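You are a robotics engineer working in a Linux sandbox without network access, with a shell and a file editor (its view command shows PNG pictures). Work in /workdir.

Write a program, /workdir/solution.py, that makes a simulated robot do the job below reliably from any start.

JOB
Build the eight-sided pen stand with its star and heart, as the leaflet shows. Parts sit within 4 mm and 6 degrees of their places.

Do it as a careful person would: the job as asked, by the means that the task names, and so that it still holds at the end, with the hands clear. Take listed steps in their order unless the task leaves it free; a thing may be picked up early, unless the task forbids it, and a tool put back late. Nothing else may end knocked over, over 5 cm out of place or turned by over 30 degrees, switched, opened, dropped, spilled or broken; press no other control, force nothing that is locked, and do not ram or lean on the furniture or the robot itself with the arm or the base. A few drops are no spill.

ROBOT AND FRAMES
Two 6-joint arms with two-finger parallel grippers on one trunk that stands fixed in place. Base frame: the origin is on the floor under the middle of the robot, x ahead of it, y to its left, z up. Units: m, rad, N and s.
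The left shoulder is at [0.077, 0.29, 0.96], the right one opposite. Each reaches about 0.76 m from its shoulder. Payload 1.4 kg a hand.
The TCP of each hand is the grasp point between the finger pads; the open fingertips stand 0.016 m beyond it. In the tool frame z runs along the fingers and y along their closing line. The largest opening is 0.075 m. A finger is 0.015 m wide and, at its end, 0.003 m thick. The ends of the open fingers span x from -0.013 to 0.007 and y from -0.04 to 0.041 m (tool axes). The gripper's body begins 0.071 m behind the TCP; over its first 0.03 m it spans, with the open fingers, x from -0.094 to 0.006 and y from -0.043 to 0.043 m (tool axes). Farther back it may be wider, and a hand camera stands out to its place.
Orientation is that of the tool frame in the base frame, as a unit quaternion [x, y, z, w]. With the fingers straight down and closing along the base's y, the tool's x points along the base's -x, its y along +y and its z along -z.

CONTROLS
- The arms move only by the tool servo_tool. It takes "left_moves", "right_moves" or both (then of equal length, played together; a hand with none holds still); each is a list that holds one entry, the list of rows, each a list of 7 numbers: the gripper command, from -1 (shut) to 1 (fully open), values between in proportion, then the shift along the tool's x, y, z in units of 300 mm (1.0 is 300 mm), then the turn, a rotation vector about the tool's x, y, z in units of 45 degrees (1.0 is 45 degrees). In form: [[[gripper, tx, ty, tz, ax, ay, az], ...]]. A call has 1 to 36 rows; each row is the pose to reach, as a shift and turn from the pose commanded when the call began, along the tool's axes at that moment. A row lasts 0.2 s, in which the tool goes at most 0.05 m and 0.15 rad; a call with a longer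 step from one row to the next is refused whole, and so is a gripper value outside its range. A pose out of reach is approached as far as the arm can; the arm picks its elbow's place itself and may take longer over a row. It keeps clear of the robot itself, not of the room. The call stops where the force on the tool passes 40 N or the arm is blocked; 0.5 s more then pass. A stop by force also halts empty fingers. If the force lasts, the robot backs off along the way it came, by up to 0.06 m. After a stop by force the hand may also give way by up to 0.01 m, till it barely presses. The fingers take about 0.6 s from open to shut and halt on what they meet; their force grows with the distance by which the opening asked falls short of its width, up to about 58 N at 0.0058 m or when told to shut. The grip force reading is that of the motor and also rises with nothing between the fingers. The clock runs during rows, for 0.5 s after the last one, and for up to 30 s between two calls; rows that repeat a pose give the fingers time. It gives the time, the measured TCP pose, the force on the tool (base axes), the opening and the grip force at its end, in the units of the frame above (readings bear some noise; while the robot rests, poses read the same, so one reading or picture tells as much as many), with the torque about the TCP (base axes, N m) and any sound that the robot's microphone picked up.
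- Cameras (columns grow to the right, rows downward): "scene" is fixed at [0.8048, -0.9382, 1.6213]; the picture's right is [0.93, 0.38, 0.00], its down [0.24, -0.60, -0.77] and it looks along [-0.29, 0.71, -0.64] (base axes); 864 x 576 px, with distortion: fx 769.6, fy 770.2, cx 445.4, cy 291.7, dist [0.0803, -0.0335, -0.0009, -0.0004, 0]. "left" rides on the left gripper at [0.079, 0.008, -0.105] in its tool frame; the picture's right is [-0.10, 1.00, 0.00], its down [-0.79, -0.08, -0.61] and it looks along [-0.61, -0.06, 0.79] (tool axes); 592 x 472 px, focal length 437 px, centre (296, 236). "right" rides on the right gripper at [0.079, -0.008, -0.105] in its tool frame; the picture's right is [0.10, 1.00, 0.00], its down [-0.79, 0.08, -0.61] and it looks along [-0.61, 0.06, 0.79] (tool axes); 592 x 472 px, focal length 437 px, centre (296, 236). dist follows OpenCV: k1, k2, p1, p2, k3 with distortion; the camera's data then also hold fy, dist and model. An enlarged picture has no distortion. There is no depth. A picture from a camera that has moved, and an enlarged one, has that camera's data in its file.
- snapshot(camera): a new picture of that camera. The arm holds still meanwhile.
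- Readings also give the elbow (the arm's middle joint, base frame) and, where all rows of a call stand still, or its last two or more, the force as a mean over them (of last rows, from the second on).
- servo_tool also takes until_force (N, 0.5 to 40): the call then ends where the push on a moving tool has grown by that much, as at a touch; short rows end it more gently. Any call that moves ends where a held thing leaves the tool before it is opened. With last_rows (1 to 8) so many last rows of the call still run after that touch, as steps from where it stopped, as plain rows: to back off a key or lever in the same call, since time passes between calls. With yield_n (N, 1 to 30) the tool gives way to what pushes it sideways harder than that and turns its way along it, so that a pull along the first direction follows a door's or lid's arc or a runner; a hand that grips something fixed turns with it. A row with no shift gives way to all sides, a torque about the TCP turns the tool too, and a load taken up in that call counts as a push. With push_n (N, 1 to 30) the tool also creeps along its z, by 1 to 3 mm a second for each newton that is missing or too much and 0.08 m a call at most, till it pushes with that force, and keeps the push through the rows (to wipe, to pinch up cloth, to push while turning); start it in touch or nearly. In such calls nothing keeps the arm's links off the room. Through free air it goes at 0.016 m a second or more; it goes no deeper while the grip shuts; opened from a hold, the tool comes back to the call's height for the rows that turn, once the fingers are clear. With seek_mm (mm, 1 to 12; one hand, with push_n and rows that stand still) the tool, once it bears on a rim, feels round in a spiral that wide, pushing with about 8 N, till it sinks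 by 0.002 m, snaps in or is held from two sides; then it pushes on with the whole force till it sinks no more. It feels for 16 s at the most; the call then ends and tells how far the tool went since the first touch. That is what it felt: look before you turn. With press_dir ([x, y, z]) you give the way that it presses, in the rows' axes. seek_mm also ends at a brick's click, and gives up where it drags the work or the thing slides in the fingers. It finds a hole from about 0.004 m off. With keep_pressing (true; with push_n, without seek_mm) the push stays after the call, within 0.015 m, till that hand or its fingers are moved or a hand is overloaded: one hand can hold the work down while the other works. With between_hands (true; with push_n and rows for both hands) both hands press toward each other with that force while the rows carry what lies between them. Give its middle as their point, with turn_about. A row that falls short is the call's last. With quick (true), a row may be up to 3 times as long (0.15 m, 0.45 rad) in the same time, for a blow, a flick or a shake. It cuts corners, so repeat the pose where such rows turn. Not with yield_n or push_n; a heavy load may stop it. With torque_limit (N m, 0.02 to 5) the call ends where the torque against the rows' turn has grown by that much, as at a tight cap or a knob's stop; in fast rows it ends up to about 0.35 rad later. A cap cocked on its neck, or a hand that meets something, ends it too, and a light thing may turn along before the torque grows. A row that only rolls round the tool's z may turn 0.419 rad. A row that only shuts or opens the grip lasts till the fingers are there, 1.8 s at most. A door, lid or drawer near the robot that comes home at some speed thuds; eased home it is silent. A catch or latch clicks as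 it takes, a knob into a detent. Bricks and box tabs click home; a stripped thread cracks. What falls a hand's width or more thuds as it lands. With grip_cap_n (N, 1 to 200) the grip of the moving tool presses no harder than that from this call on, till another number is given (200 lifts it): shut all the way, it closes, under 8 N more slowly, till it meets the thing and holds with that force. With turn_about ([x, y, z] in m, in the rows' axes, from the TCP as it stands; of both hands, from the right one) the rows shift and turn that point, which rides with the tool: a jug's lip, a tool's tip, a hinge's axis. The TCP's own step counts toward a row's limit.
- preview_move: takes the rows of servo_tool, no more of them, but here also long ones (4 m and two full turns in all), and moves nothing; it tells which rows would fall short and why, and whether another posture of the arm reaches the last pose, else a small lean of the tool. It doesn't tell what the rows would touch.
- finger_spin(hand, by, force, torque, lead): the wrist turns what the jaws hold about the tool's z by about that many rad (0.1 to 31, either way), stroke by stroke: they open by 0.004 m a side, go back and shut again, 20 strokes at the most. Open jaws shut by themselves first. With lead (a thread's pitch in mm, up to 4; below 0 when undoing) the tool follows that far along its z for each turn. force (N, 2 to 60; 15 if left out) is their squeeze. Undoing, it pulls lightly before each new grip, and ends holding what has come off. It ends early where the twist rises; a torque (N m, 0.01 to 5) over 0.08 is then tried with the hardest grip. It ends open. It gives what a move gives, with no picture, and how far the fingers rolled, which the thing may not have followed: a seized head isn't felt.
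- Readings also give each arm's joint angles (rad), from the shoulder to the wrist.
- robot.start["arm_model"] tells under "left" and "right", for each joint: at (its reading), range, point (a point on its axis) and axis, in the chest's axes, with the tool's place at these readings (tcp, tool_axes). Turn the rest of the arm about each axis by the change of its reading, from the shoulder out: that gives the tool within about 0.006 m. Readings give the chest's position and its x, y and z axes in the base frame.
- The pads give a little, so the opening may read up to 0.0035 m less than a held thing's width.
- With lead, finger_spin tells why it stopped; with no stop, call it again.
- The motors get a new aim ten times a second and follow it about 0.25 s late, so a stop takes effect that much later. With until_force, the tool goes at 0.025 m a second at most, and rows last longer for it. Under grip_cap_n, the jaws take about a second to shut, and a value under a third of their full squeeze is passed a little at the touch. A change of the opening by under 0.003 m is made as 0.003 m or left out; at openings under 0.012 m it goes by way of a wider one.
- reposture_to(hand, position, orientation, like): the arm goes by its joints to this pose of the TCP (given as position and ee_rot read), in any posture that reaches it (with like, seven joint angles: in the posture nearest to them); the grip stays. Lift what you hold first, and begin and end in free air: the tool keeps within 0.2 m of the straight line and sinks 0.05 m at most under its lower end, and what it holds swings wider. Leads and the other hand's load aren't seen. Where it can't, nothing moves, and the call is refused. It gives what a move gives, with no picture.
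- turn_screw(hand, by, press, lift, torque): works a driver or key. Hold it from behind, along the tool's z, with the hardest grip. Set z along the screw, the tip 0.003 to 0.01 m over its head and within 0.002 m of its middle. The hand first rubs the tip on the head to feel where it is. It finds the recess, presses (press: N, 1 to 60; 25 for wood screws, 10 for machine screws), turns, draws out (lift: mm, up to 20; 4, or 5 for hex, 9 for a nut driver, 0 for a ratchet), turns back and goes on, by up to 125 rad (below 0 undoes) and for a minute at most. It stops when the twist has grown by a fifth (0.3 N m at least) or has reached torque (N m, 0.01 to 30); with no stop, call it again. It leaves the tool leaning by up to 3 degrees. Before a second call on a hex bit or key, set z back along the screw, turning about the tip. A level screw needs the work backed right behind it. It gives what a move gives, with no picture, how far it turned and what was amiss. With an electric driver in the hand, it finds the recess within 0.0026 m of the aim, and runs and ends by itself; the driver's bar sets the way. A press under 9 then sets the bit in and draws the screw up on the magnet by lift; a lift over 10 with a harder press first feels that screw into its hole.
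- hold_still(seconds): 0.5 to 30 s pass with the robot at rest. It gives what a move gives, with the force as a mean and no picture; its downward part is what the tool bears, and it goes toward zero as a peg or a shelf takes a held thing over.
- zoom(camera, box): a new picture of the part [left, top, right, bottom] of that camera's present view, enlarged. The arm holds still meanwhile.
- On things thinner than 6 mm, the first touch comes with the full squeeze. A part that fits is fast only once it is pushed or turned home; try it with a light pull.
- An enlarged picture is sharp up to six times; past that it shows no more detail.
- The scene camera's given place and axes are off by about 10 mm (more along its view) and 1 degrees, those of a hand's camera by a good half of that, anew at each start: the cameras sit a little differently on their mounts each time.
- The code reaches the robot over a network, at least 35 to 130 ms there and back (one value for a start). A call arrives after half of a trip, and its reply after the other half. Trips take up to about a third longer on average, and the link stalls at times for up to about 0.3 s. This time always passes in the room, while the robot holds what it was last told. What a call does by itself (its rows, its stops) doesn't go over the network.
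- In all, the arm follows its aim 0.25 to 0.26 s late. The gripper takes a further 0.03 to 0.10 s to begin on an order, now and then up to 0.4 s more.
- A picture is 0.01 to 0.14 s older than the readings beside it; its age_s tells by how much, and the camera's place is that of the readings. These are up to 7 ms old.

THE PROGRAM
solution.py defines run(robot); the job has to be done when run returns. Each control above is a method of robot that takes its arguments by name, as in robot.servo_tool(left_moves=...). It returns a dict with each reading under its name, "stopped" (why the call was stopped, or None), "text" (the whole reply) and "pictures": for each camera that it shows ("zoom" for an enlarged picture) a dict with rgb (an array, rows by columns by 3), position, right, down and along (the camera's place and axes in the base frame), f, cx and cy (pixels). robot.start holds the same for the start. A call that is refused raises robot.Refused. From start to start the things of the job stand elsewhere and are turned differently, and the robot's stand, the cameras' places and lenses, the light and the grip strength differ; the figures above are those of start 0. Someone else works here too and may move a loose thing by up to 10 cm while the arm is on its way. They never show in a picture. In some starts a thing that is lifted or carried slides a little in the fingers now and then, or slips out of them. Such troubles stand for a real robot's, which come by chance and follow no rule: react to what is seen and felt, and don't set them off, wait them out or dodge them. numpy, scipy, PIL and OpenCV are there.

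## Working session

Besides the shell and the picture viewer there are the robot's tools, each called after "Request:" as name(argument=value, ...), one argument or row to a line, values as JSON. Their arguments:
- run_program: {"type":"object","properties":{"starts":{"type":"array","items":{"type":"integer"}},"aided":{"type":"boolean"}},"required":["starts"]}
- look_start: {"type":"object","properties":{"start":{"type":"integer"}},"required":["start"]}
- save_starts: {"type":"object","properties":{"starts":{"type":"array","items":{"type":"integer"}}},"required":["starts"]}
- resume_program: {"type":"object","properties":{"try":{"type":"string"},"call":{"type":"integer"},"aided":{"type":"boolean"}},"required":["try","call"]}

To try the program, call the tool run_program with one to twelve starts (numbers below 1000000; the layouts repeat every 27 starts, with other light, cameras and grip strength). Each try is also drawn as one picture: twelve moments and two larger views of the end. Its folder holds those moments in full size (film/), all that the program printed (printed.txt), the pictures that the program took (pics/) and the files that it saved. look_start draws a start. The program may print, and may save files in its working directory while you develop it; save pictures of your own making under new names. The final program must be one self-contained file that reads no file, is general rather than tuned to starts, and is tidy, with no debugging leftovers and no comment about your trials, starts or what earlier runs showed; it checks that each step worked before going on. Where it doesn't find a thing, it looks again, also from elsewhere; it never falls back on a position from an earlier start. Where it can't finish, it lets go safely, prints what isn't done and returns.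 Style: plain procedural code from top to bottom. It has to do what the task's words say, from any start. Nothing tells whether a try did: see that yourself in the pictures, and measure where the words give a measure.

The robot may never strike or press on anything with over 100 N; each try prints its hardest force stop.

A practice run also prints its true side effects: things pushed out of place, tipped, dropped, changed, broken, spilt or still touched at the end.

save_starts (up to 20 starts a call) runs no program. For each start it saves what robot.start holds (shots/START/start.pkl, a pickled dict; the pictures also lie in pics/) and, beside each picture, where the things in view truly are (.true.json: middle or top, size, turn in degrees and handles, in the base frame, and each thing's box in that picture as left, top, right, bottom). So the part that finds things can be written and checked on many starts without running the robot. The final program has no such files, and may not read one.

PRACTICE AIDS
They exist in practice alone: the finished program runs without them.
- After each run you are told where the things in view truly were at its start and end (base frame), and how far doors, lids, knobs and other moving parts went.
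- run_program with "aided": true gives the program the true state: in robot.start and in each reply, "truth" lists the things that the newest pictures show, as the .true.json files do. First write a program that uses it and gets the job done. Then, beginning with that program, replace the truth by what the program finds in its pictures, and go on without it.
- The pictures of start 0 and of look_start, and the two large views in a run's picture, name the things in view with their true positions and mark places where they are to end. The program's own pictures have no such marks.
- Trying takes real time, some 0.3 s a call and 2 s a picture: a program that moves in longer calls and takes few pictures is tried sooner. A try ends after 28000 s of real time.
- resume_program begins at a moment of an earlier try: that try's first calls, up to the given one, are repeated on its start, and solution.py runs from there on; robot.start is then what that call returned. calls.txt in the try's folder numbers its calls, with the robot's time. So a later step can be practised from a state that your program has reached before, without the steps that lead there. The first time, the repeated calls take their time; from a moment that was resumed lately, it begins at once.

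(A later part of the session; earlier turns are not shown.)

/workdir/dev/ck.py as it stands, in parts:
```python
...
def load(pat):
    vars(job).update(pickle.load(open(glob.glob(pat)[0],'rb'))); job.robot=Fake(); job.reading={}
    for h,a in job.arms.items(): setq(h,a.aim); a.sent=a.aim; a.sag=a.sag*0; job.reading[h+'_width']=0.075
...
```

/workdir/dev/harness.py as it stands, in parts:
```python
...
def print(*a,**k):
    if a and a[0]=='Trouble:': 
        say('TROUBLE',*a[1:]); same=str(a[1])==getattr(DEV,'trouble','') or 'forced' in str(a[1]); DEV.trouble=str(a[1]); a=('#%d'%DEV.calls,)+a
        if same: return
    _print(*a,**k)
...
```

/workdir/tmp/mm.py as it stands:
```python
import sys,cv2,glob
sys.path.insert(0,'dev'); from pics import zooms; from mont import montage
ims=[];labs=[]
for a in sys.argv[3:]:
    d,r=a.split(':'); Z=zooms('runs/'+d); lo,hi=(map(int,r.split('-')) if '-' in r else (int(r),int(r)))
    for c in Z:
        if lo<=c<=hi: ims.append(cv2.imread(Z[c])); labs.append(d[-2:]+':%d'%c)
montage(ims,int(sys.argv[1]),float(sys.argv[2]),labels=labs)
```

Request:
run_program(
  starts=[135,136,137,138,139,140,141,142,143,144,145,146],
  aided=true,
)

```text
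start 135: the program ran to its end; ended at 835 s after 547 calls; force stops 0; side effects: none; picture: runs/040_start135/film.png
truly, at the start (base frame, m): pen stand base middle [0.555, -0.056, 0.76], turned -142.0 degrees; card liner middle [0.673, -0.108, 0.776], turned -8.0 degrees; eight-sided rim middle [0.658, -0.268, 0.749], turned 27.0 degrees; card star middle [0.468, 0.087, 0.814], turned -58.0 degrees; card heart middle [0.498, 0.035, 0.784], turned -58.0 degrees; plain stave middle [0.309, -0.017, 0.803], turned -58.0 degrees; green stave middle [0.348, 0.008, 0.803], turned -58.0 degrees; plain stave middle [0.377, -0.038, 0.803], turned -58.0 degrees; green stave middle [0.338, -0.062, 0.803], turned -58.0 degrees; plain stave middle [0.416, -0.013, 0.803], turned -58.0 degrees; green stave middle [0.387, 0.033, 0.803], turned -58.0 degrees; plain stave middle [0.426, 0.057, 0.803], turned -58.0 degrees; green stave middle [0.455, 0.011, 0.803], turned -58.0 degrees; stave holder middle [0.399, 0.008, 0.75], turned -58.0 degrees; pen stand leaflet middle [0.712, 0.113, 0.873], turned -43.0 degrees
truly, at the end (base frame, m): pen stand base middle [0.488, -0.103, 0.76], turned 8.0 degrees; card liner middle [0.514, -0.099, 0.806], turned -138.0 degrees; eight-sided rim middle [0.513, -0.098, 0.866], turned 53.0 degrees; card star middle [0.434, -0.086, 0.822], turned 8.0 degrees; card heart middle [0.441, -0.134, 0.792], turned 8.0 degrees; plain stave middle [0.544, -0.094, 0.811], turned -82.0 degrees; green stave middle [0.532, -0.075, 0.811], turned -37.0 degrees; plain stave middle [0.519, -0.129, 0.811], turned -172.0 degrees; green stave middle [0.539, -0.117, 0.811], turned -127.0 degrees; plain stave middle [0.51, -0.067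, 0.811], turned -172.0 degrees; green stave middle [0.496, -0.124, 0.811], turned -37.0 degrees; plain stave middle [0.483, -0.103, 0.811], turned -82.0 degrees; green stave middle [0.489, -0.08, 0.811], turned -127.0 degrees; stave holder middle [0.397, 0.01, 0.75], turned -58.0 degrees
#547 FINAL 12 parts; off: []
#547 end 834s

start 136: the program ran to its end; ended at 857 s after 527 calls; force stops 0; side effects: none; picture: runs/040_start136/film.png
truly, at the start (base frame, m): pen stand base middle [0.602, 0.042, 0.76], turned 148.0 degrees; card liner middle [0.475, -0.044, 0.776], turned 60.0 degrees; eight-sided rim middle [0.642, -0.255, 0.749], turned 18.0 degrees; card star middle [0.462, 0.165, 0.814], turned -45.0 degrees; card heart middle [0.503, 0.121, 0.784], turned -45.0 degrees; plain stave middle [0.33, 0.029, 0.803], turned -45.0 degrees; green stave middle [0.363, 0.062, 0.803], turned -45.0 degrees; plain stave middle [0.401, 0.024, 0.803], turned -45.0 degrees; green stave middle [0.368, -0.009, 0.803], turned -45.0 degrees; plain stave middle [0.433, 0.056, 0.803], turned -45.0 degrees; green stave middle [0.395, 0.094, 0.803], turned -45.0 degrees; plain stave middle [0.428, 0.127, 0.803], turned -45.0 degrees; green stave middle [0.466, 0.089, 0.803], turned -45.0 degrees; stave holder middle [0.412, 0.073, 0.75], turned -45.0 degrees; pen stand leaflet middle [0.711, 0.202, 0.873], turned -45.0 degrees
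truly, at the end (base frame, m): pen stand base middle [0.508, -0.037, 0.76], turned 12.0 degrees; card liner middle [0.533, -0.033, 0.806], turned -67.0 degrees; eight-sided rim middle [0.534, -0.032, 0.866], turned 12.0 degrees; card star middle [0.453, -0.028, 0.822], turned 12.0 degrees; card heart middle [0.463, -0.072, 0.792], turned 12.0 degrees; plain stave middle [0.563, -0.025, 0.811], turned -78.0 degrees; green stave middle [0.551, -0.005, 0.811], turned -33.0 degrees; plain stave middle [0.54, -0.063, 0.811], turned -168.0 degrees; green stave middle [0.56, -0.049, 0.811], turned -123.0 degrees; plain stave middle [0.527, -0.001, 0.811], turned -168.0 degrees; green stave middle [0.517, -0.059, 0.811], turned -33.0 degrees; plain stave middle [0.503, -0.039, 0.811], turned -78.0 degrees; green stave middle [0.507, -0.015, 0.811], turned -123.0 degrees; stave holder middle [0.412, 0.074, 0.75], turned -45.0 degrees; pen stand leaflet middle [0.711, 0.202, 0.873], turned -45.0 degrees
#527 FINAL 12 parts; off: ['cast r81 a165 z14 t3']
#527 end 849s

start 137: the program ran to its end; ended at 851 s after 541 calls; force stops 0; side effects: none; picture: runs/040_start137/film.png
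truly, at the start (base frame, m): pen stand base middle [0.595, -0.016, 0.76], turned 151.0 degrees; card liner middle [0.517, -0.155, 0.776], turned 156.0 degrees; eight-sided rim middle [0.701, -0.172, 0.749], turned -37.0 degrees; card star middle [0.447, 0.199, 0.814], turned -34.0 degrees; card heart middle [0.496, 0.164, 0.784], turned -34.0 degrees; plain stave middle [0.344, 0.041, 0.803], turned -34.0 degrees; green stave middle [0.369, 0.079, 0.803], turned -34.0 degrees; plain stave middle [0.414, 0.049, 0.803], turned -34.0 degrees; green stave middle [0.388, 0.01, 0.803], turned -34.0 degrees; plain stave middle [0.44, 0.087, 0.803], turned -34.0 degrees; green stave middle [0.395, 0.117, 0.803], turned -34.0 degrees; plain stave middle [0.421, 0.155, 0.803], turned -34.0 degrees; green stave middle [0.466, 0.125, 0.803], turned -34.0 degrees; stave holder middle [0.416, 0.1, 0.75], turned -34.0 degrees; pen stand leaflet middle [0.707, 0.18, 0.873], turned -51.0 degrees
truly, at the end (base frame, m): pen stand base middle [0.508, -0.023, 0.76], turned 15.0 degrees; card liner middle [0.534, -0.017, 0.806], turned 48.0 degrees; eight-sided rim middle [0.534, -0.017, 0.866], turned -30.0 degrees; card star middle [0.451, -0.011, 0.822], turned 15.0 degrees; card heart middle [0.465, -0.06, 0.792], turned 15.0 degrees; plain stave middle [0.563, -0.008, 0.811], turned -75.0 degrees; green stave middle [0.549, 0.01, 0.811], turned -31.0 degrees; plain stave middle [0.541, -0.046, 0.811], turned -166.0 degrees; green stave middle [0.56, -0.033, 0.811], turned -120.0 degrees; plain stave middle [0.525, 0.013, 0.811], turned -165.0 degrees; green stave middle [0.518, -0.043, 0.811], turned -31.0 degrees; plain stave middle [0.504, -0.024, 0.811], turned -76.0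 degrees; green stave middle [0.506, -0.001, 0.811], turned -120.0 degrees; stave holder middle [0.415, 0.1, 0.75], turned -34.0 degrees; pen stand leaflet middle [0.707, 0.18, 0.873], turned -51.0 degrees
#541 FINAL 12 parts; off: ['cast r82 a161 z14 t3']
#541 end 829s

start 138: the program ran to its end; ended at 831 s after 498 calls; force stops 0; side effects: none; picture: runs/040_start138/film.png
truly, at the start (base frame, m): pen stand base middle [0.534, -0.014, 0.76], turned 27.0 degrees; card liner middle [0.685, -0.081, 0.776], turned 29.0 degrees; eight-sided rim middle [0.618, -0.198, 0.749], turned 109.0 degrees; card star middle [0.459, 0.18, 0.814], turned -44.0 degrees; card heart middle [0.501, 0.137, 0.784], turned -44.0 degrees; plain stave middle [0.33, 0.042, 0.803], turned -44.0 degrees; green stave middle [0.362, 0.075, 0.803], turned -44.0 degrees; plain stave middle [0.401, 0.038, 0.803], turned -44.0 degrees; green stave middle [0.369, 0.005, 0.803], turned -44.0 degrees; plain stave middle [0.432, 0.071, 0.803], turned -44.0 degrees; green stave middle [0.394, 0.109, 0.803], turned -44.0 degrees; plain stave middle [0.426, 0.142, 0.803], turned -44.0 degrees; green stave middle [0.464, 0.104, 0.803], turned -44.0 degrees; stave holder middle [0.411, 0.088, 0.75], turned -44.0 degrees
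truly, at the end (base frame, m): pen stand base middle [0.499, -0.027, 0.76], turned 10.0 degrees; card liner middle [0.525, -0.022, 0.806], turned -1.0 degrees; eight-sided rim middle [0.524, -0.022, 0.866], turned 101.0 degrees; card star middle [0.443, -0.013, 0.822], turned 10.0 degrees; card heart middle [0.452, -0.06, 0.792], turned 10.0 degrees; plain stave middle [0.53, -0.052, 0.811], turned -170.0 degrees; green stave middle [0.542, 0.003, 0.811], turned -35.0 degrees; plain stave middle [0.555, -0.017, 0.811], turned -80.0 degrees; green stave middle [0.549, -0.039, 0.811], turned -125.0 degrees; plain stave middle [0.493, -0.028, 0.811], turned -80.0 degrees; green stave middle [0.507, -0.048, 0.811], turned -35.0 degrees; plain stave middle [0.519, 0.008, 0.811], turned -170.0 degrees; green stave middle [0.499, -0.005, 0.811], turned -125.0 degrees; stave holder middle [0.41, 0.089, 0.75], turned -44.0 degrees
#498 FINAL 12 parts; off: ['grst r29 a-44 z14 t1']
#498 end 813s

start 139: the program ran to its end; ended at 964 s after 580 calls; force stops 0; side effects: none; picture: runs/040_start139/film.png
truly, at the start (base frame, m): pen stand base middle [0.642, -0.039, 0.76], turned -132.0 degrees; card liner middle [0.778, -0.102, 0.776], turned -32.0 degrees; eight-sided rim middle [0.672, -0.201, 0.749], turned -4.0 degrees; card star middle [0.539, 0.214, 0.814], turned -45.0 degrees; card heart middle [0.58, 0.171, 0.784], turned -45.0 degrees; plain stave middle [0.408, 0.077, 0.803], turned -45.0 degrees; green stave middle [0.44, 0.11, 0.803], turned -45.0 degrees; plain stave middle [0.479, 0.072, 0.803], turned -45.0 degrees; green stave middle [0.447, 0.04, 0.803], turned -45.0 degrees; plain stave middle [0.511, 0.105, 0.803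], turned -45.0 degrees; green stave middle [0.473, 0.143, 0.803], turned -45.0 degrees; plain stave middle [0.505, 0.176, 0.803], turned -45.0 degrees; green stave middle [0.543, 0.138, 0.803], turned -45.0 degrees; stave holder middle [0.49, 0.122, 0.75], turned -45.0 degrees
truly, at the end (base frame, m): pen stand base middle [0.554, -0.014, 0.76], turned 19.0 degrees; card liner middle [0.578, -0.006, 0.806], turned -153.0 degrees; eight-sided rim middle [0.579, -0.005, 0.866], turned 19.0 degrees; card star middle [0.499, -0.01, 0.822], turned 19.0 degrees; card heart middle [0.513, -0.053, 0.792], turned 18.0 degrees; plain stave middle [0.607, 0.004, 0.811], turned -71.0 degrees; green stave middle [0.593, 0.022, 0.811], turned -27.0 degrees; plain stave middle [0.589, -0.035, 0.811], turned -162.0 degrees; green stave middle [0.607, -0.019, 0.811], turned -116.0 degrees; plain stave middle [0.569, 0.024, 0.811], turned -162.0 degrees; green stave middle [0.565, -0.033, 0.811], turned -26.0 degrees; plain stave middle [0.549, -0.015, 0.811], turned -71.0 degrees; green stave middle [0.552, 0.009, 0.811], turned -116.0 degrees; stave holder middle [0.488, 0.123, 0.75], turned -45.0 degrees
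#580 FINAL 12 parts; off: ['cast r80 a164 z14 t3']
#580 end 863s

start 140: the program ran to its end; ended at 1157 s after 774 calls; force stops 0; side effects: none; picture: runs/040_start140/film.png
truly, at the start (base frame, m): pen stand base middle [0.626, -0.047, 0.76], turned -36.0 degrees; card liner middle [0.659, -0.221, 0.776], turned 112.0 degrees; eight-sided rim middle [0.532, -0.141, 0.749], turned -144.0 degrees; card star middle [0.505, 0.106, 0.814], turned -46.0 degrees; card heart middle [0.546, 0.062, 0.784], turned -46.0 degrees; plain stave middle [0.372, -0.028, 0.803], turned -46.0 degrees; green stave middle [0.405, 0.004, 0.803], turned -46.0 degrees; plain stave middle [0.443, -0.034, 0.803], turned -46.0 degrees; green stave middle [0.41, -0.066, 0.803], turned -46.0 degrees; plain stave middle [0.476, -0.002, 0.803], turned -46.0 degrees; green stave middle [0.438, 0.037, 0.803], turned -46.0 degrees; plain stave middle [0.471, 0.069, 0.803], turned -46.0 degrees; green stave middle [0.509, 0.03, 0.803], turned -46.0 degrees; stave holder middle [0.455, 0.015, 0.75], turned -46.0 degrees
truly, at the end (base frame, m): pen stand base middle [0.516, -0.123, 0.76], turned 6.0 degrees; card liner middle [0.542, -0.119, 0.806], turned 84.0 degrees; eight-sided rim middle [0.541, -0.118, 0.866], turned -175.0 degrees; card star middle [0.462, -0.104, 0.822], turned 7.0 degrees; card heart middle [0.468, -0.152, 0.792], turned 5.0 degrees; plain stave middle [0.546, -0.15, 0.811], turned -174.0 degrees; green stave middle [0.561, -0.096, 0.811], turned -39.0 degrees; plain stave middle [0.572, -0.116, 0.811], turned -84.0 degrees; green stave middle [0.566, -0.138, 0.811], turned -129.0 degrees; plain stave middle [0.511, -0.123,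 0.811], turned -84.0 degrees; green stave middle [0.523, -0.144, 0.811], turned -39.0 degrees; plain stave middle [0.538, -0.088, 0.811], turned -174.0 degrees; green stave middle [0.517, -0.1, 0.811], turned -129.0 degrees; stave holder middle [0.451, 0.017, 0.75], turned -46.0 degrees
#80 Trouble: the base is not where it was
#226 STOP stopped in row 3 (left hand): the arm was blocked (hand on something outside); the commanded pose is now the measured one
#226 Trouble: the left arm was stopped: stopped in row 3 (left hand): the arm was blocked (hand on something outside); the commanded pose is now the measured one
#512 Trouble: the green part does not go into its hole
#774 FINAL 12 parts; off: []
#774 end 1184s

start 141: the program ran to its end; ended at 955 s after 584 calls; force stops 0; side effects: none; picture: runs/040_start141/film.png
truly, at the start (base frame, m): pen stand base middle [0.562, -0.216, 0.76], turned 131.0 degrees; card liner middle [0.61, -0.093, 0.776], turned -158.0 degrees; eight-sided rim middle [0.743, -0.221, 0.749], turned 50.0 degrees; card star middle [0.515, 0.139, 0.814], turned -47.0 degrees; card heart middle [0.555, 0.094, 0.784], turned -47.0 degrees; plain stave middle [0.38, 0.007, 0.803], turned -47.0 degrees; green stave middle [0.413, 0.038, 0.803], turned -47.0 degrees; plain stave middle [0.45, -0.001, 0.803], turned -47.0 degrees; green stave middle [0.417, -0.033, 0.803], turned -47.0 degrees; plain stave middle [0.484, 0.031, 0.803], turned -47.0 degrees; green stave middle [0.447, 0.07, 0.803], turned -47.0 degrees; plain stave middle [0.48, 0.101, 0.803], turned -47.0 degrees; green stave middle [0.517, 0.062, 0.803], turned -47.0 degrees; stave holder middle [0.463, 0.048, 0.75], turned -47.0 degrees
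truly, at the end (base frame, m): pen stand base middle [0.524, -0.092, 0.76], turned 9.0 degrees; card liner middle [0.549, -0.087, 0.806], turned 78.0 degrees; eight-sided rim middle [0.55, -0.086, 0.866], turned 55.0 degrees; card star middle [0.469, -0.076, 0.822], turned 9.0 degrees; card heart middle [0.477, -0.124, 0.792], turned 9.0 degrees; plain stave middle [0.58, -0.082, 0.811], turned -80.0 degrees; green stave middle [0.568, -0.062, 0.811], turned -35.0 degrees; plain stave middle [0.555, -0.118, 0.811], turned -171.0 degrees; green stave middle [0.574, -0.105, 0.811], turned -126.0 degrees; plain stave middle [0.545, -0.056, 0.811], turned -170.0 degrees; green stave middle [0.532, -0.113, 0.811], turned -35.0 degrees; plain stave middle [0.518, -0.092, 0.811], turned -80.0 degrees; green stave middle [0.524, -0.07, 0.811], turned -126.0 degrees; stave holder middle [0.461, 0.051, 0.75], turned -47.0 degrees
#61 Trouble: the base is not where it was
#584 FINAL 12 parts; off: []
#584 end 887s

start 142: the program ran to its end; ended at 856 s after 529 calls; force stops 0; side effects: none; picture: runs/040_start142/film.png
truly, at the start (base frame, m): pen stand base middle [0.517, -0.011, 0.76], turned -145.0 degrees; card liner middle [0.762, -0.132, 0.776], turned 11.0 degrees; eight-sided rim middle [0.626, -0.208, 0.749], turned 92.0 degrees; card star middle [0.456, 0.212, 0.814], turned -40.0 degrees; card heart middle [0.501, 0.173, 0.784], turned -40.0 degrees; plain stave middle [0.338, 0.065, 0.803], turned -40.0 degrees; green stave middle [0.367, 0.1, 0.803], turned -40.0 degrees; plain stave middle [0.408, 0.066, 0.803], turned -40.0 degrees; green stave middle [0.379, 0.03, 0.803], turned -40.0 degrees; plain stave middle [0.438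, 0.101, 0.803], turned -40.0 degrees; green stave middle [0.396, 0.136, 0.803], turned -40.0 degrees; plain stave middle [0.425, 0.171, 0.803], turned -40.0 degrees; green stave middle [0.467, 0.137, 0.803], turned -40.0 degrees; stave holder middle [0.415, 0.116, 0.75], turned -40.0 degrees
truly, at the end (base frame, m): pen stand base middle [0.487, -0.016, 0.76], turned 14.0 degrees; card liner middle [0.512, -0.009, 0.806], turned -108.0 degrees; eight-sided rim middle [0.512, -0.008, 0.866], turned 104.0 degrees; card star middle [0.431, -0.006, 0.822], turned 14.0 degrees; card heart middle [0.443, -0.052, 0.792], turned 14.0 degrees; plain stave middle [0.541, -0.002, 0.811], turned -75.0 degrees; green stave middle [0.528, 0.017, 0.811], turned -30.0 degrees; plain stave middle [0.52, -0.038, 0.811], turned -165.0 degrees; green stave middle [0.538, -0.025, 0.811], turned -120.0 degrees; plain stave middle [0.504, 0.021, 0.811], turned -165.0 degrees; green stave middle [0.496, -0.036, 0.811], turned -30.0 degrees; plain stave middle [0.482, -0.017, 0.811], turned -76.0 degrees; green stave middle [0.485, 0.007, 0.811], turned -120.0 degrees; stave holder middle [0.414, 0.117, 0.75], turned -40.0 degrees; pen stand leaflet middle [0.727, 0.164, 0.873], turned -48.0 degrees
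#529 FINAL 12 parts; off: ['plst r29 a-89 z14 t1']
#529 end 841s

start 143: the program ran to its end; ended at 841 s after 472 calls; force stops 0; side effects: none; picture: runs/040_start143/film.png
truly, at the start (base frame, m): pen stand base middle [0.579, -0.061, 0.76], turned 48.0 degrees; card liner middle [0.737, -0.282, 0.776], turned -29.0 degrees; eight-sided rim middle [0.697, -0.127, 0.749], turned -52.0 degrees; card star middle [0.455, 0.109, 0.814], turned -44.0 degrees; card heart middle [0.497, 0.067, 0.784], turned -44.0 degrees; plain stave middle [0.326, -0.029, 0.803], turned -44.0 degrees; green stave middle [0.358, 0.004, 0.803], turned -44.0 degrees; plain stave middle [0.397, -0.033, 0.803], turned -44.0 degrees; green stave middle [0.365, -0.067, 0.803], turned -44.0 degrees; plain stave middle [0.429, 0.0, 0.803], turned -44.0 degrees; green stave middle [0.39, 0.037, 0.803], turned -44.0 degrees; plain stave middle [0.422, 0.07, 0.803], turned -44.0 degrees; green stave middle [0.461, 0.033, 0.803], turned -44.0 degrees; stave holder middle [0.408, 0.017, 0.75], turned -44.0 degrees
truly, at the end (base frame, m): pen stand base middle [0.494, -0.1, 0.76], turned 8.0 degrees; card liner middle [0.52, -0.097, 0.806], turned -48.0 degrees; eight-sided rim middle [0.521, -0.097, 0.866], turned -86.0 degrees; card star middle [0.439, -0.083, 0.822], turned 7.0 degrees; card heart middle [0.446, -0.132, 0.792], turned 7.0 degrees; plain stave middle [0.523, -0.127, 0.811], turned -172.0 degrees; green stave middle [0.538, -0.073, 0.811], turned -37.0 degrees; plain stave middle [0.551, -0.093, 0.811], turned -82.0 degrees; green stave middle [0.545, -0.115, 0.811], turned -128.0 degrees; plain stave middle [0.49, -0.101, 0.811], turned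 -82.0 degrees; green stave middle [0.501, -0.122, 0.811], turned -38.0 degrees; plain stave middle [0.516, -0.066, 0.811], turned -173.0 degrees; green stave middle [0.495, -0.078, 0.811], turned -127.0 degrees; stave holder middle [0.407, 0.019, 0.75], turned -44.0 degrees
#44 Trouble: the base is not where it was
#472 FINAL 12 parts; off: []
#472 end 780s

start 144: the program ran to its end; ended at 1171 s after 716 calls; force stops 0; side effects: none; picture: runs/040_start144/film.png
truly, at the start (base frame, m): pen stand base middle [0.637, 0.027, 0.76], turned 40.0 degrees; card liner middle [0.511, -0.076, 0.776], turned 21.0 degrees; eight-sided rim middle [0.734, -0.084, 0.749], turned 47.0 degrees; card star middle [0.525, 0.209, 0.814], turned -37.0 degrees; card heart middle [0.571, 0.172, 0.784], turned -37.0 degrees; plain stave middle [0.414, 0.056, 0.803], turned -37.0 degrees; green stave middle [0.441, 0.093, 0.803], turned -37.0 degrees; plain stave middle [0.484, 0.061, 0.803], turned -37.0 degrees; green stave middle [0.457, 0.024, 0.803], turned -37.0 degrees; plain stave middle [0.512, 0.097, 0.803], turned -37.0 degrees; green stave middle [0.469, 0.13, 0.803], turned -37.0 degrees; plain stave middle [0.496, 0.167, 0.803], turned -37.0 degrees; green stave middle [0.54, 0.134, 0.803], turned -37.0 degrees; stave holder middle [0.489, 0.112, 0.75], turned -37.0 degrees
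truly, at the end (base frame, m): pen stand base middle [0.57, -0.018, 0.76], turned 20.0 degrees; card liner middle [0.594, -0.009, 0.806], turned -19.0 degrees; eight-sided rim middle [0.595, -0.009, 0.866], turned 66.0 degrees; card star middle [0.513, -0.014, 0.822], turned 20.0 degrees; card heart middle [0.529, -0.058, 0.792], turned 20.0 degrees; plain stave middle [0.605, -0.037, 0.811], turned -160.0 degrees; green stave middle [0.607, 0.019, 0.811], turned -24.0 degrees; plain stave middle [0.623, 0.002, 0.811], turned -69.0 degrees; green stave middle [0.622, -0.022, 0.811], turned -114.0 degrees; plain stave middle [0.565, -0.02, 0.811], turned -70.0 degrees; green stave middle [0.581, -0.037, 0.811], turned -24.0 degrees; plain stave middle [0.583, 0.021, 0.811], turned -160.0 degrees; green stave middle [0.566, 0.004, 0.811], turned -115.0 degrees; stave holder middle [0.488, 0.112, 0.75], turned -37.0 degrees
#29 Trouble: the right camera does not make out the parts
#556 Trouble: the star part sits crooked
#716 FINAL 12 parts; off: []
#716 end 1129s

start 145: the program ran to its end; ended at 995 s after 626 calls; force stops 0; side effects: none; picture: runs/040_start145/film.png
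truly, at the start (base frame, m): pen stand base middle [0.603, 0.008, 0.76], turned 174.0 degrees; card liner middle [0.493, -0.129, 0.776], turned -15.0 degrees; eight-sided rim middle [0.661, -0.198, 0.749], turned 102.0 degrees; card star middle [0.515, 0.225, 0.814], turned -45.0 degrees; card heart middle [0.556, 0.181, 0.784], turned -45.0 degrees; plain stave middle [0.384, 0.089, 0.803], turned -45.0 degrees; green stave middle [0.416, 0.121, 0.803], turned -45.0 degrees; plain stave middle [0.454, 0.083, 0.803], turned -45.0 degrees; green stave middle [0.422, 0.051, 0.803], turned -45.0 degrees; plain stave middle [0.487, 0.116, 0.803], turned -45.0 degrees; green stave middle [0.449, 0.154, 0.803], turned -45.0 degrees; plain stave middle [0.481, 0.186, 0.803], turned -45.0 degrees; green stave middle [0.519, 0.148, 0.803], turned -45.0 degrees; stave holder middle [0.466, 0.133, 0.75], turned -45.0 degrees
truly, at the end (base frame, m): pen stand base middle [0.527, -0.006, 0.76], turned 19.0 degrees; card liner middle [0.551, 0.002, 0.806], turned -128.0 degrees; eight-sided rim middle [0.553, 0.003, 0.866], turned 109.0 degrees; card star middle [0.47, 0.0, 0.822], turned 18.0 degrees; card heart middle [0.486, -0.046, 0.792], turned 18.0 degrees; plain stave middle [0.58, 0.012, 0.811], turned -71.0 degrees; green stave middle [0.565, 0.029, 0.811], turned -26.0 degrees; plain stave middle [0.562, -0.028, 0.811], turned -161.0 degrees; green stave middle [0.579, -0.011, 0.811], turned -116.0 degrees; plain stave middle [0.542, 0.032, 0.811], turned -161.0 degrees; green stave middle [0.538, -0.026, 0.811], turned -26.0 degrees; plain stave middle [0.523, -0.007, 0.811], turned -71.0 degrees; green stave middle [0.524, 0.016, 0.811], turned -116.0 degrees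; stave holder middle [0.462, 0.134, 0.75], turned -45.0 degrees
#503 Trouble: the star part sits crooked
#626 FINAL 12 parts; off: []
#626 end 975s

start 146: the program ran to its end; ended at 1381 s after 1037 calls; force stops 0; side effects: none; picture: runs/040_start146/film.png
truly, at the start (base frame, m): pen stand base middle [0.605, -0.089, 0.76], turned -48.0 degrees; card liner middle [0.557, -0.192, 0.776], turned -28.0 degrees; eight-sided rim middle [0.685, -0.311, 0.749], turned 63.0 degrees; card star middle [0.5, 0.095, 0.814], turned -43.0 degrees; card heart middle [0.542, 0.053, 0.784], turned -43.0 degrees; plain stave middle [0.373, -0.046, 0.803], turned -43.0 degrees; green stave middle [0.405, -0.012, 0.803], turned -43.0 degrees; plain stave middle [0.444, -0.049, 0.803], turned -43.0 degrees; green stave middle [0.413, -0.083, 0.803], turned -43.0 degrees; plain stave middle [0.475, -0.015, 0.803], turned -43.0 degrees; green stave middle [0.436, 0.022, 0.803], turned -43.0 degrees; plain stave middle [0.467, 0.055, 0.803], turned -43.0 degrees; green stave middle [0.507, 0.019, 0.803], turned -43.0 degrees; stave holder middle [0.454, 0.001, 0.75], turned -43.0 degrees; pen stand leaflet middle [0.737, 0.078, 0.873], turned -49.0 degrees
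truly, at the end (base frame, m): pen stand base middle [0.531, -0.128, 0.76], turned 8.0 degrees; card liner middle [0.557, -0.125, 0.806], turned -66.0 degrees; eight-sided rim middle [0.557, -0.124, 0.866], turned 53.0 degrees; card star middle [0.476, -0.108, 0.822], turned 8.0 degrees; card heart middle [0.483, -0.159, 0.792], turned 7.0 degrees; plain stave middle [0.561, -0.155, 0.811], turned -171.0 degrees; green stave middle [0.575, -0.1, 0.811], turned -37.0 degrees; plain stave middle [0.588, -0.12, 0.811], turned -81.0 degrees; green stave middle [0.582, -0.143, 0.811], turned -126.0 degrees; plain stave middle [0.526, -0.128, 0.811], turned -82.0 degrees; green stave middle [0.538, -0.149, 0.811], turned -37.0 degrees; plain stave middle [0.553, -0.094, 0.811], turned -172.0 degrees; green stave middle [0.532, -0.106, 0.811], turned -127.0 degrees; stave holder middle [0.449, 0.004, 0.75], turned -43.0 degrees
#77 STOP stopped in row 8 (right hand): the held thing left the tool; the commanded pose is now the measured one
#77 Trouble: the right arm was stopped: stopped in row 8 (right hand): the held thing left the tool; the commanded pose is now the measured one
#435 Trouble: the green part does not go into its hole
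#627 Trouble: the left hand finds no free way
#761 Trouble: the green part does not go into its hole
#1037 FINAL 12 parts; off: ['cast r82 a161 z14 t3']
#1037 end 1470s
```

```bash
cd /workdir && cat > tmp/lg.sh <<'E'
#!/bin/bash
# lg.sh RUN lo hi
awk -F'[# ]' -v lo=$2 -v hi=$3 '$2>=lo && $2<=hi' runs/$1/log.txt | cut -c1-${4:-190}
E
chmod +x tmp/lg.sh; tmp/lg.sh 040_start146 68 100; echo; tmp/lg.sh 040_start140 200 240
```

```text
#68   refit base True 0.96 (-0.0 -0.0 0.0 | 0.0 -0.0 0.0)
#69   refit liner True 1.00 (0.3 -0.1 -0.0 | 0.0 0.0 -0.2)
#70   refit liner True 1.00 (-0.3 0.0 -0.0 | 0.0 -0.0 4.4)
#74   refit liner True 1.00 (-0.1 0.1 -0.0 | 0.0 0.0 1.6)
#76   pinch liner  tilt 45 off 0 width 0.0554 (1.4 -0.0 0.9 | -0.0 -0.2 0.1)
#77 STOP stopped in row 8 (right hand): the held thing left the tool; the commanded pose is now the measured one
#77 TROUBLE the right arm was stopped: stopped in row 8 (right hand): the held thing left the tool; the commanded pose is now the measured one
#77 REGROUP
#82   refit base True 0.96 (0.0 -0.0 0.0 | 0.0 -0.0 -0.0)
#83   refit liner True 1.00 (-7.1 4.1 -0.0 | 0.0 -0.0 2.1)
#84   refit liner True 1.00 (-0.1 -0.1 -0.0 | 0.0 0.0 -2.3)
#89   refit liner True 1.00 (0.0 0.1 -0.0 | 0.0 0.0 -1.0)
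#91   pinch liner  tilt 45 off 0 width 0.0556 (0.8 0.9 0.8 | -0.2 0.1 -0.2)
#95   measure  [95.2 91.1 97. ] change (0.8 -1.4 -1.5 | 0.5 -0.1 0.0) err [ 0.7  0.4 -1. ] at (-1.2 -0.1 38.8 | 0.4 0.3 0.4)
#99   measure  [95.9 91.6 94.5] change (-0.7 1.7 -0.3 | 0.0 -0.0 -0.0) err [ 0.4  0.3 -0.5] at (-0.3 2.5 21.4 | 0.0 -0.0 -0.1)
#99     offset [-0.3  2.5 21.4] F [ 0.1 -0.3 -1.1]

#201   slid (-2.1 -1.2 -0.0 | 0.0 0.0 -3.4)
#204   refit base True 0.86 (0.0 0.1 -0.0 | 0.0 0.0 0.0)
#205   refit holder True 0.86 (-0.2 0.1 0.0 | -0.0 0.0 -0.0)
#209   refit holder True 0.85 (0.0 0.0 0.0 | -0.0 0.0 -0.0)
#211   pinch stave 4  tilt 50 off 1 width 0.0032 (1.8 0.6 0.6 | 0.0 -0.0 -0.1)
#216   measure  [88.6 97.  81.2] change (0.8 -2.3 1.7 | -0.1 0.5 -0.2) err [-0.7  0.5  3.4] at (-4.0 19.8 18.7 | -2.3 5.9 -0.2)
#220   measure  [88.2 94.3 87.1] change (-1.1 -0.3 -0.0 | -0.0 0.5 -0.0) err [-0.4 -0.6  2.6] at (-5.3 -0.9 5.0 | -2.0 5.6 -0.0)
#220     offset [-5.3 -0.9  5. ] F [ 4.6 -2.3  0.4]
#220     offset [-5.3 -0.9  5. ] F [ 4.6 -2.3  0.4]
#221     offset [-0.7 -0.1 -1.4] F [0.6 0.  1.2]
#221     offset [-0.7 -0.1 -1.4] F [0.6 0.  1.2]
#222     offset [-0.5 -0.5 -5.3] F [-6.   4.3  0.6]
#222     offset [-0.5 -0.5 -5.3] F [-6.   4.3  0.6]
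#222     offset [-0.5 -0.5 -5.3] F [-6.   4.3  0.6]
#222     offset [-0.5 -0.5 -5.3] F [-6.   4.3  0.6]
#222     offset [-0.5 -0.5 -5.3] F [-6.   4.3  0.6]
#222     offset [-0.5 -0.5 -5.3] F [-6.   4.3  0.6]
#223     offset [  0.7   0.1 -11.4] F [ 4.2 -1.3  2.4]
#225   measure  [90.2 97.1 84.8] change (-0.7 0.2 -0.0 | -0.0 0.5 0.0) err [-0.3  0.1  2.5] at (-0.2 0.3 -11.4 | -0.3 0.4 -0.0)
#225     offset [-0.2  0.3  4.6] F [ 4.2 -1.3  2.4]
#226 STOP stopped in row 3 (left hand): the arm was blocked (hand on something outside); the commanded pose is now the measured one
#226 TROUBLE the left arm was stopped: stopped in row 3 (left hand): the arm was blocked (hand on something outside); the commanded pose is now the measured one
#226 REGROUP
#229   refit base True 0.87 (-1.0 -0.3 -0.0 | 0.0 0.0 -0.2)
#233   measure  [88.6 98.3 85.4] change (0.6 -1.0 -3.7 | -0.3 -0.4 -0.3) err [ 0.9 -0.2 -0.3] at (-2.5 21.4 13.9 | -2.2 4.7 -0.5)
#237   measure  [90.  98.4 75.9] change (-0.4 0.1 0.6 | -0.0 0.1 -0.0) err [0.2 0.2 0.1] at (-2.8 0.2 6.4 | -1.9 5.0 -0.4)
#237     offset [-2.8  0.2  6.4] F [ 3.2 -2.6  0.3]
#237     offset [-2.8  0.2  6.4] F [ 3.2 -2.6  0.3]
#238     offset [-0.5  0.3  0.2] F [-0.8 -0.3  0.1]
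#238     offset [-0.5  0.3  0.2] F [-0.8 -0.3  0.1]
#239     offset [-0.5 -0.6 -4.6] F [-3.4  3.9  1.6]
#239     offset [-0.5 -0.6 -4.6] F [-3.4  3.9  1.6]
#239     offset [-0.5 -0.6 -4.6] F [-3.4  3.9  1.6]
#239     offset [-0.5 -0.6 -4.6] F [-3.4  3.9  1.6]
#239     offset [-0.5 -0.6 -4.6] F [-3.4  3.9  1.6]
#239     offset [-0.5 -0.6 -4.6] F [-3.4  3.9  1.6]
#240     offset [  0.6  -0.3 -15.7] F [ 3.  -2.4  1.6]
```

```bash
cd /workdir && tmp/lg.sh 040_start140 420 540 | grep -v "refit" | awk '!/offset/ || (c++%3==0)' | head -80
```

```text
#423   measure  [92.6 96.5 88.6] change (0.9 -0.6 1.9 | -0.0 -0.1 -0.0) err [ 0.9  0.2 -1.1] at (-1.4 -1.0 11.0 | 1.9 4.6 -0.0)
#423     offset [-1.4 -1.  11. ] F [ 0.5 -1.   0.4]
#426   measure  [92.1 94.6 89.5] change (0.1 0.0 -0.3 | 0.0 0.0 -0.0) err [ 0.4  0.1 -1.1] at (-2.8 -0.1 10.2 | 2.2 4.9 -0.2)
#426     offset [-2.8 -0.1 10.2] F [-1.3 -0.1  0.2]
#428     offset [ 1.9 -0.6 -0.3] F [-7.5  6.5 -0.1]
#429     offset [ 1.9 -0.5  0. ] F [ 2.3 -4.6  1.7]
#434   measure  [91.9 93.9 87.4] change (-0.0 0.3 0.5 | 0.1 -0.2 -0.0) err [-0.2  0.1 -0.5] at (-2.6 -1.0 10.8 | 2.1 4.7 -0.1)
#437   measure  [91.8 93.9 89.5] change (-0.2 -0.2 -0.0 | -0.0 0.1 -0.0) err [ 0.5 -0.1 -0.7] at (-2.6 -0.3 10.5 | 2.1 4.8 0.0)
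#437     offset [-2.6 -0.3 10.5] F [-3.9  3.5 -0.7]
#438     offset [-1.9 -0.4  1.5] F [-0.6 -0.1  1. ]
#439     offset [ 6.5 -2.1  2.5] F [ 0.1 -0.6  0.5]
#445   measure  [92.3 93.2 85.5] change (-0.2 0.2 -0.1 | 0.0 0.2 -0.0) err [ 0.2  0.1 -0.7] at (-3.2 -0.4 10.5 | 1.9 5.1 -0.3)
#445     offset [-3.2 -0.4 10.5] F [-0.1 -0.9  0.8]
#448   measure  [92.4 93.9 83.2] change (-0.1 -0.6 -0.7 | 0.0 -0.0 -0.0) err [ 0.2 -0.1 -0.6] at (-3.9 0.3 7.6 | 2.0 5.2 0.0)
#451   measure  [91.4 93.2 85.1] change (-0.4 0.2 -0.1 | 0.0 0.3 -0.0) err [ 0.9 -0.2 -0.6] at (-3.8 1.2 6.6 | 2.1 5.2 0.0)
#451     offset [-3.8  1.2  6.6] F [ 2.1 -1.4  0.1]
#452     offset [-2.6  0.7 -1.7] F [-4.   3.1  0.9]
#453     offset [4.  0.2 1.3] F [-1.9  0.3 -0.2]
#459   measure  [92.7 96.2 84.3] change (-0.0 -0.0 1.3 | 0.0 -0.0 -0.0) err [ 0.3  0.3 -0.8] at (-2.2 -2.1 12.4 | 2.1 4.6 -0.0)
#459     offset [-2.2 -2.1 12.4] F [-1.1 -1.   1.6]
#462   measure  [92.7 95.6 83.3] change (0.0 0.6 -0.4 | 0.0 -0.1 -0.0) err [ 0.6  0.1 -0.7] at (-2.5 -1.5 11.5 | 2.1 4.6 -0.1)
#465   measure  [91.8 93.  83. ] change (0.3 0.0 -0.0 | 0.1 -0.0 -0.1) err [ 1.   0.1 -1.3] at (-2.3 -1.5 12.9 | 2.1 4.8 -0.2)
#465     offset [-2.3 -1.5 12.9] F [-1.4  1.3  1. ]
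#466     offset [-2.6 -1.1 -0.8] F [-5.5  5.5  0.8]
#467     offset [ 1.3 -0.7 -0.9] F [-4.9  5.6  0.3]
#473   measure  [92.3 94.4 82.8] change (-0.4 -0.1 0.1 | -0.0 0.1 -0.0) err [ 0.1 -0.1 -1.3] at (-3.3 -0.4 12.0 | 2.0 5.1 -0.2)
#473     offset [-3.3 -0.4 12. ] F [-0.4  0.1  1.2]
#475     offset [ 1.  -0.  -0.5] F [-3.7  3.4  0.9]
#476     offset [ 1.5 -0.1 -0.4] F [ 0.8 -3.5  1. ]
#481   measure  [92.2 93.4 85.5] change (-0.1 0.2 0.1 | 0.0 0.3 -0.0) err [ 0.3  0.4 -1.2] at (-1.8 2.1 12.0 | 2.0 4.7 -0.2)
#482     offset [-1.9  2.7  1.8] F [-0.2 -0.7  0.9]
#483     offset [1.9 2.  0.1] F [-8.   7.4  0.4]
#489   measure  [90.8 93.8 84.3] change (-0.4 0.1 -0.3 | 0.0 0.0 -0.0) err [ 0.1  0.6 -1.2] at (-3.4 -2.4 10.1 | 2.1 4.9 0.0)
#489     offset [-3.4 -2.4 10.1] F [ 0.5 -0.1  0.9]
#492   measure  [91.8 94.6 83.7] change (0.6 0.0 0.0 | 0.0 -0.2 -0.1) err [ 0.3  0.7 -0.7] at (-0.5 -1.9 11.5 | 2.1 4.4 -0.1)
#492     offset [-0.5 -1.9 11.5] F [-4.   3.2  0.1]
#494     offset [ 2.5 -1.2  0.3] F [ 0.6 -0.5  0.8]
#495     offset [ 2.4 -1.1  0.7] F [ 3.1 -3.5  2. ]
#500   measure  [92.1 96.5 82. ] change (-0.7 -0.1 0.1 | 0.0 0.4 -0.0) err [ 0.2  0.  -1.3] at (-3.9 0.8 10.0 | 2.3 5.2 -0.1)
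#501     offset [-2.1  0.4  1.6] F [ 0.9 -1.7  1.7]
#502     offset [ 1.6  0.2 -0.1] F [-4.3  2.8  2.2]
#508   measure  [92.1 94.8 83.1] change (0.1 0.2 0.1 | 0.0 -0.0 -0.0) err [ 0.6  0.4 -0.8] at (-2.6 -1.3 12.4 | 1.9 4.7 -0.2)
#508     offset [-2.6 -1.3 12.4] F [-0.2 -0.6  1.4]
#509     offset [-1.8 -0.4  0.7] F [ 2.1 -3.2  1.8]
#510     offset [ 2.3 -1.2  0.3] F [ 1.3 -1.9  1.6]
#512 TROUBLE the green part does not go into its hole
#512 REGROUP
#519   measure  [93.4 92.3 84.6] change (-1.4 -0.0 -2.1 | -0.3 0.3 -0.2) err [ 0.8  0.5 -1.7] at (-4.8 -21.7 16.6 | 1.9 5.2 -0.2)
#523   measure  [91.6 92.5 82.6] change (0.4 -0.8 0.9 | 0.1 0.0 -0.0) err [ 0.6 -0.3 -0.8] at (-3.9 -1.2 9.5 | 2.0 5.4 -0.1)
#523     offset [-3.9 -1.2  9.5] F [ 4.  -4.6  0.6]
#526   measure  [92.7 95.5 82.7] change (0.2 0.0 -0.5 | 0.1 0.0 -0.0) err [ 0.5  0.2 -1.2] at (-4.0 -0.6 8.0 | 2.1 5.4 0.0)
#529   measure  [91.1 96.5 80.4] change (0.2 0.1 -0.0 | 0.0 -0.0 -0.0) err [ 0.4  0.1 -0.1] at (-3.9 -0.9 7.1 | 2.0 5.3 -0.1)
#529     offset [-3.9 -0.9  7.1] F [ 3.9 -4.6 -0.2]
#530     offset [-0.1  0.2  0.2] F [-6.   4.9  0.2]
#531     offset [ 2.  -0.  -0.6] F [-3.7  4.3 -0.7]
#537   measure  [92.4 92.9 84. ] change (0.2 0.7 2.0 | 0.0 -0.1 -0.0) err [-0.3 -0.  -0.6] at (-2.4 0.4 14.7 | 2.1 4.7 -0.1)
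#537     offset [-2.4  0.4 14.7] F [ 0.4 -0.5  1.7]
#539     offset [ 2.4 -0.4  1.1] F [ 2.4 -2.5  1.3]
#540     offset [2.4 0.1 1.3] F [ 1.9 -3.5  1.7]
```

```bash
cd /workdir && grep -h "=====" runs/040_start140/log.txt | tr '\n' ';' | cut -c1-700; echo; python3 tmp/mm.py 4 0.45 040_start140:422-437; python3 - <<'E'
import pickle,numpy as np
np.set_printoptions(precision=1,suppress=True,linewidth=200)
d=pickle.load(open('runs/040_start140/log.pkl','rb'))
last=None
for e in d:
    if e['hand']=='left' and (last is None or np.abs(e['sag']-last).max()>1e-4): print(e['n'],e['sag']*1000); last=e['sag']
for e in d:
    if 424<=e['n']<=441: print(e['n'],e['by'][-3:],'q-aim',(e['q']-e['aim'])*1000,'sent-q',(e['sent']-e['q'])*1000)
E
```

```text
#0 ===== 0 the parts are found 1s;#34 ===== 1 the base is in reach 139s;#99 ===== 2 the liner is on 235s;#126 ===== 3 stave 1 is in 268s;#153 ===== 4 stave 2 is in 306s;#186 ===== 5 stave 3 is in 343s;#246 ===== 6 stave 4 is in 438s;#271 ===== 7 stave 5 is in 473s;#328 ===== 8 stave 6 is in 549s;#360 ===== 9 stave 7 is in 592s;#406 ===== 10 stave 8 is in 663s;#613 ===== 11 the rim is on 952s;#654 ===== 12 the star is in 1022s;#722 ===== 13 the heart is in 1121s;

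2 [0. 0. 0. 0. 0. 0.]
132 [-0.3 -0.9 -1.8  2.1 -0.3 -0.3]
134 [-1.  -1.7 -2.7  2.6 -0.7 -1. ]
160 [-0.3 -2.1 -2.4  2.4  0.2 -0.8]
210 [-0.7 -2.  -2.2  0.5 -1.1 -1.6]
253 [-0.4 -2.9 -2.6  3.3  0.7  0.8]
296 [-0.4 -2.4 -4.8  6.   1.   1.3]
335 [ 0.1 -2.3 -5.2  8.   1.   0.9]
384 [ 0.2 -3.1 -6.   8.8 -0.7  0.1]
386 [-0.5 -4.9 -6.3  9.5 -1.4 -0. ]
413 [ 0.  -5.8 -6.6  9.7  0.2  0.6]
661 [ 0.8 -5.9 -6.8 10.2  1.2  0.2]
728 [ 0.9 -8.2 -2.4  8.3  1.9  0.4]
730 [ 0.2 -8.6 -0.8  8.5  1.3 -0.5]
424 ['nudge', 'step_through', 'play'] q-aim [ 1.8 -3.5  1.8 -0.7  0.9 -3.1] sent-q [ -5.9  14.7 -15.6  24.4  -8.2  -1.4]
427 ['nudge', 'step_through', 'play'] q-aim [ 1.1 -7.9  5.8 -4.8 -0.8 -1.5] sent-q [-5.3 19.1 -0.4  0.5 -6.5  7.1]
428 ['insert', 'step_through', 'play'] q-aim [ 1.  -8.1  2.2  0.8 -3.4 -3.4] sent-q [ -5.1  19.3 -18.2  -5.1  -3.9   8.9]
429 ['insert', 'step_through', 'play'] q-aim [  2.4  -6.9 -16.1  20.4   0.   -6.1] sent-q [ -6.6 -15.9  21.5 -24.7  -7.3  11.7]
430 ['insert', 'step_through', 'play'] q-aim [  3.9 -14.1  -1.4   4.2   0.6  -5.5] sent-q [  0.3  21.  -17.2  19.4   7.1   1.1]
431 ['insert', 'step_through', 'play'] q-aim [-0.6 -6.4  0.   2.8 -0.8 -7.6] sent-q [  4.8  17.6 -18.6  20.9   8.5  12.2]
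432 ['nudge', 'step_through', 'play'] q-aim [ 2.7 -0.6 -3.7  2.5  1.   0.3] sent-q [-6.9 11.8  9.1 -6.8 -8.3  3. ]
435 ['nudge', 'step_through', 'play'] q-aim [ 2.4 -5.7  7.5 -7.7  4.3 -0.8] sent-q [ -6.6  16.8 -15.8  16.4 -11.6   6.3]
438 ['nudge', 'step_through', 'play'] q-aim [ 2.  -7.   1.7  0.2  1.7 -0.9] sent-q [-6.1 18.2  3.7 -4.5 -9.   6.4]
439 ['insert', 'step_through', 'play'] q-aim [  2.7  -0.4 -17.2   2.5  -0.1   0.4] sent-q [-6.9 11.6  0.8 -6.8 -7.2  5.1]
440 ['insert', 'step_through', 'play'] q-aim [  2.7  -3.9 -13.2  -9.1   1.9  -1.9] sent-q [ -6.8 -19.   18.6   4.8  -9.2   7.5]
441 ['insert', 'step_through', 'play'] q-aim [  2.8 -10.5  -4.    2.8   2.5  -1.7] sent-q [  1.5  17.5 -14.6  20.9   5.2  -2.7]
```

View /workdir/tmp/m.png

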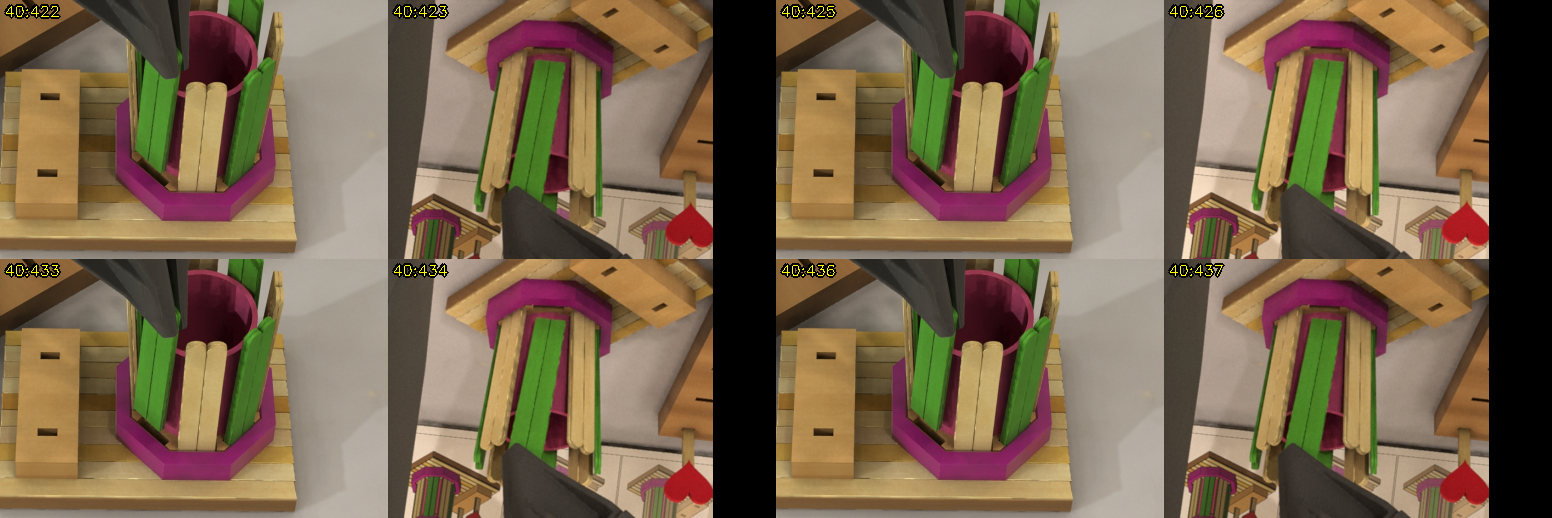

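```bash
cd /workdir && cat > tmp/sag.py <<'E'
import pickle,numpy as np,glob
np.set_printoptions(precision=0,suppress=True,linewidth=200)
for f in sorted(glob.glob('runs/040_*/log.pkl')):
    d=pickle.load(open(f,'rb'))
    for hand in('left',):
        P=[[[],[]] for _ in range(6)]; S=[]
        for e in d:
            if e['hand']!=hand or e['by'][-1] not in('play',) : continue
            if not any(b in('insert','pinch','pick','let_go') for b in e['by']): continue
            if e['q'][1]<0.15: continue
            S.append(e['sag']); p=e['path']
            if len(p)<4: continue
            for j in range(6):
                mv=e['q'][j]-e['q0'][j]; last=np.diff(p[-4:,j])
                if abs(mv)>0.008 and (last*np.sign(mv)>=0).all(): P[j][int(mv>0)].append(e['sent'][j]-e['q'][j])
        lo=np.array([np.median(P[j][0]) if P[j][0] else np.nan for j in range(6)])*1000; hi=np.array([np.median(P[j][1]) if P[j][1] else np.nan for j in range(6)])*1000
        sd=np.array([np.median(np.abs(P[j][1]-np.median(P[j][1]))) if P[j][1] else np.nan for j in range(6)])*1000
        S=np.array(S)*1000
        print(f.split('/')[1][4:],'mid',(lo+hi)/2,'half',(hi-lo)/2,'mad',sd,'| sag med',np.median(S,0),'min',S.min(0)[1:4],'max',S.max(0)[1:4])
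E
python3 tmp/sag.py
```

```text
start135 mid [ 1. -2. -3.  1.  0.  0.] half [ 4. 17.  9. 14.  7.  6.] mad [1. 2. 5. 4. 2. 1.] | sag med [-0. -2. -2. -1. -1.  1.] min [-3. -4. -4.] max [0. 0. 3.]
start136 mid [-1. -2. -1. -3. -1.  0.] half [ 5. 16. 10. 13.  8.  8.] mad [1. 2. 6. 5. 2. 2.] | sag med [-0. -0. -1. -1.  1.  1.] min [-1. -3. -4.] max [0. 0. 0.]
start137 mid [-1. -2. -3. -4. -2.  1.] half [ 4. 17. 10. 13. 10.  6.] mad [1. 3. 4. 5. 2. 2.] | sag med [-1. -1. -2. -0. -1.  1.] min [-3. -5. -5.] max [2. 0. 2.]
start138 mid [ 1. -1. -5.  2. -2.  0.] half [ 4. 17.  9. 10.  9.  6.] mad [1. 4. 5. 2. 1. 2.] | sag med [ 2. -2. -2.  0. -1.  0.] min [-3. -5. -3.] max [0. 0. 4.]
start139 mid [ 2. -1. -3.  2.  1.  0.] half [ 5. 17.  9. 12. 11.  6.] mad [1. 3. 6. 4. 2. 2.] | sag med [ 1. -1. -4.  2.  3.  1.] min [-4. -7. -1.] max [0. 0. 6.]
start140 mid [-1. -2. -3.  5. -0.  1.] half [ 5. 18. 10. 12.  8.  6.] mad [1. 2. 6. 5. 2. 2.] | sag med [ 0. -6. -7. 10.  0.  1.] min [-9. -7.  0.] max [ 0.  0. 10.]
start141 mid [ 2. -4.  2. -3.  2.  0.] half [ 5. 17.  9. 11. 10.  8.] mad [1. 3. 4. 5. 2. 2.] | sag med [ 1. -4. -1. -0.  1.  0.] min [-7. -4. -4.] max [0. 1. 3.]
start142 mid [-1. -3. -2.  0. -1. -2.] half [ 5. 17. 11. 12.  8.  6.] mad [1. 2. 4. 4. 2. 2.] | sag med [-1. -2. -4.  2. -1. -0.] min [-3. -5. -0.] max [0. 0. 4.]
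start143 mid [ 0. -1. -4.  1. -2.  1.] half [ 5. 16. 10. 14.  8.  7.] mad [1. 3. 2. 5. 2. 3.] | sag med [-0. -0. -5.  1. -2. -1.] min [-2. -6. -1.] max [0. 0. 2.]
start144 mid [ 1. -3. -1.  0. -1.  1.] half [ 3. 16.  9. 14.  8.  6.] mad [1. 3. 5. 6. 3. 3.] | sag med [ 0. -2. -2.  1. -1.  1.] min [ -4. -10.  -1.] max [1. 0. 6.]
start145 mid [ 1. -1. -2. -2. -0. -0.] half [ 5. 17. 10.  9.  9.  6.] mad [1. 4. 6. 7. 1. 3.] | sag med [ 1. -2. -2. -1.  1.  1.] min [-2. -4. -4.] max [0. 0. 3.]
start146 mid [  6. -16.  25. -11.  -3.   3.] half [ 4. 16. 11. 12.  9.  7.] mad [1. 3. 7. 5. 2. 2.] | sag med [  5. -13.   9.  -5.  -2.   3.] min [-14.   0.  -7.] max [ 0. 12.  1.]
```

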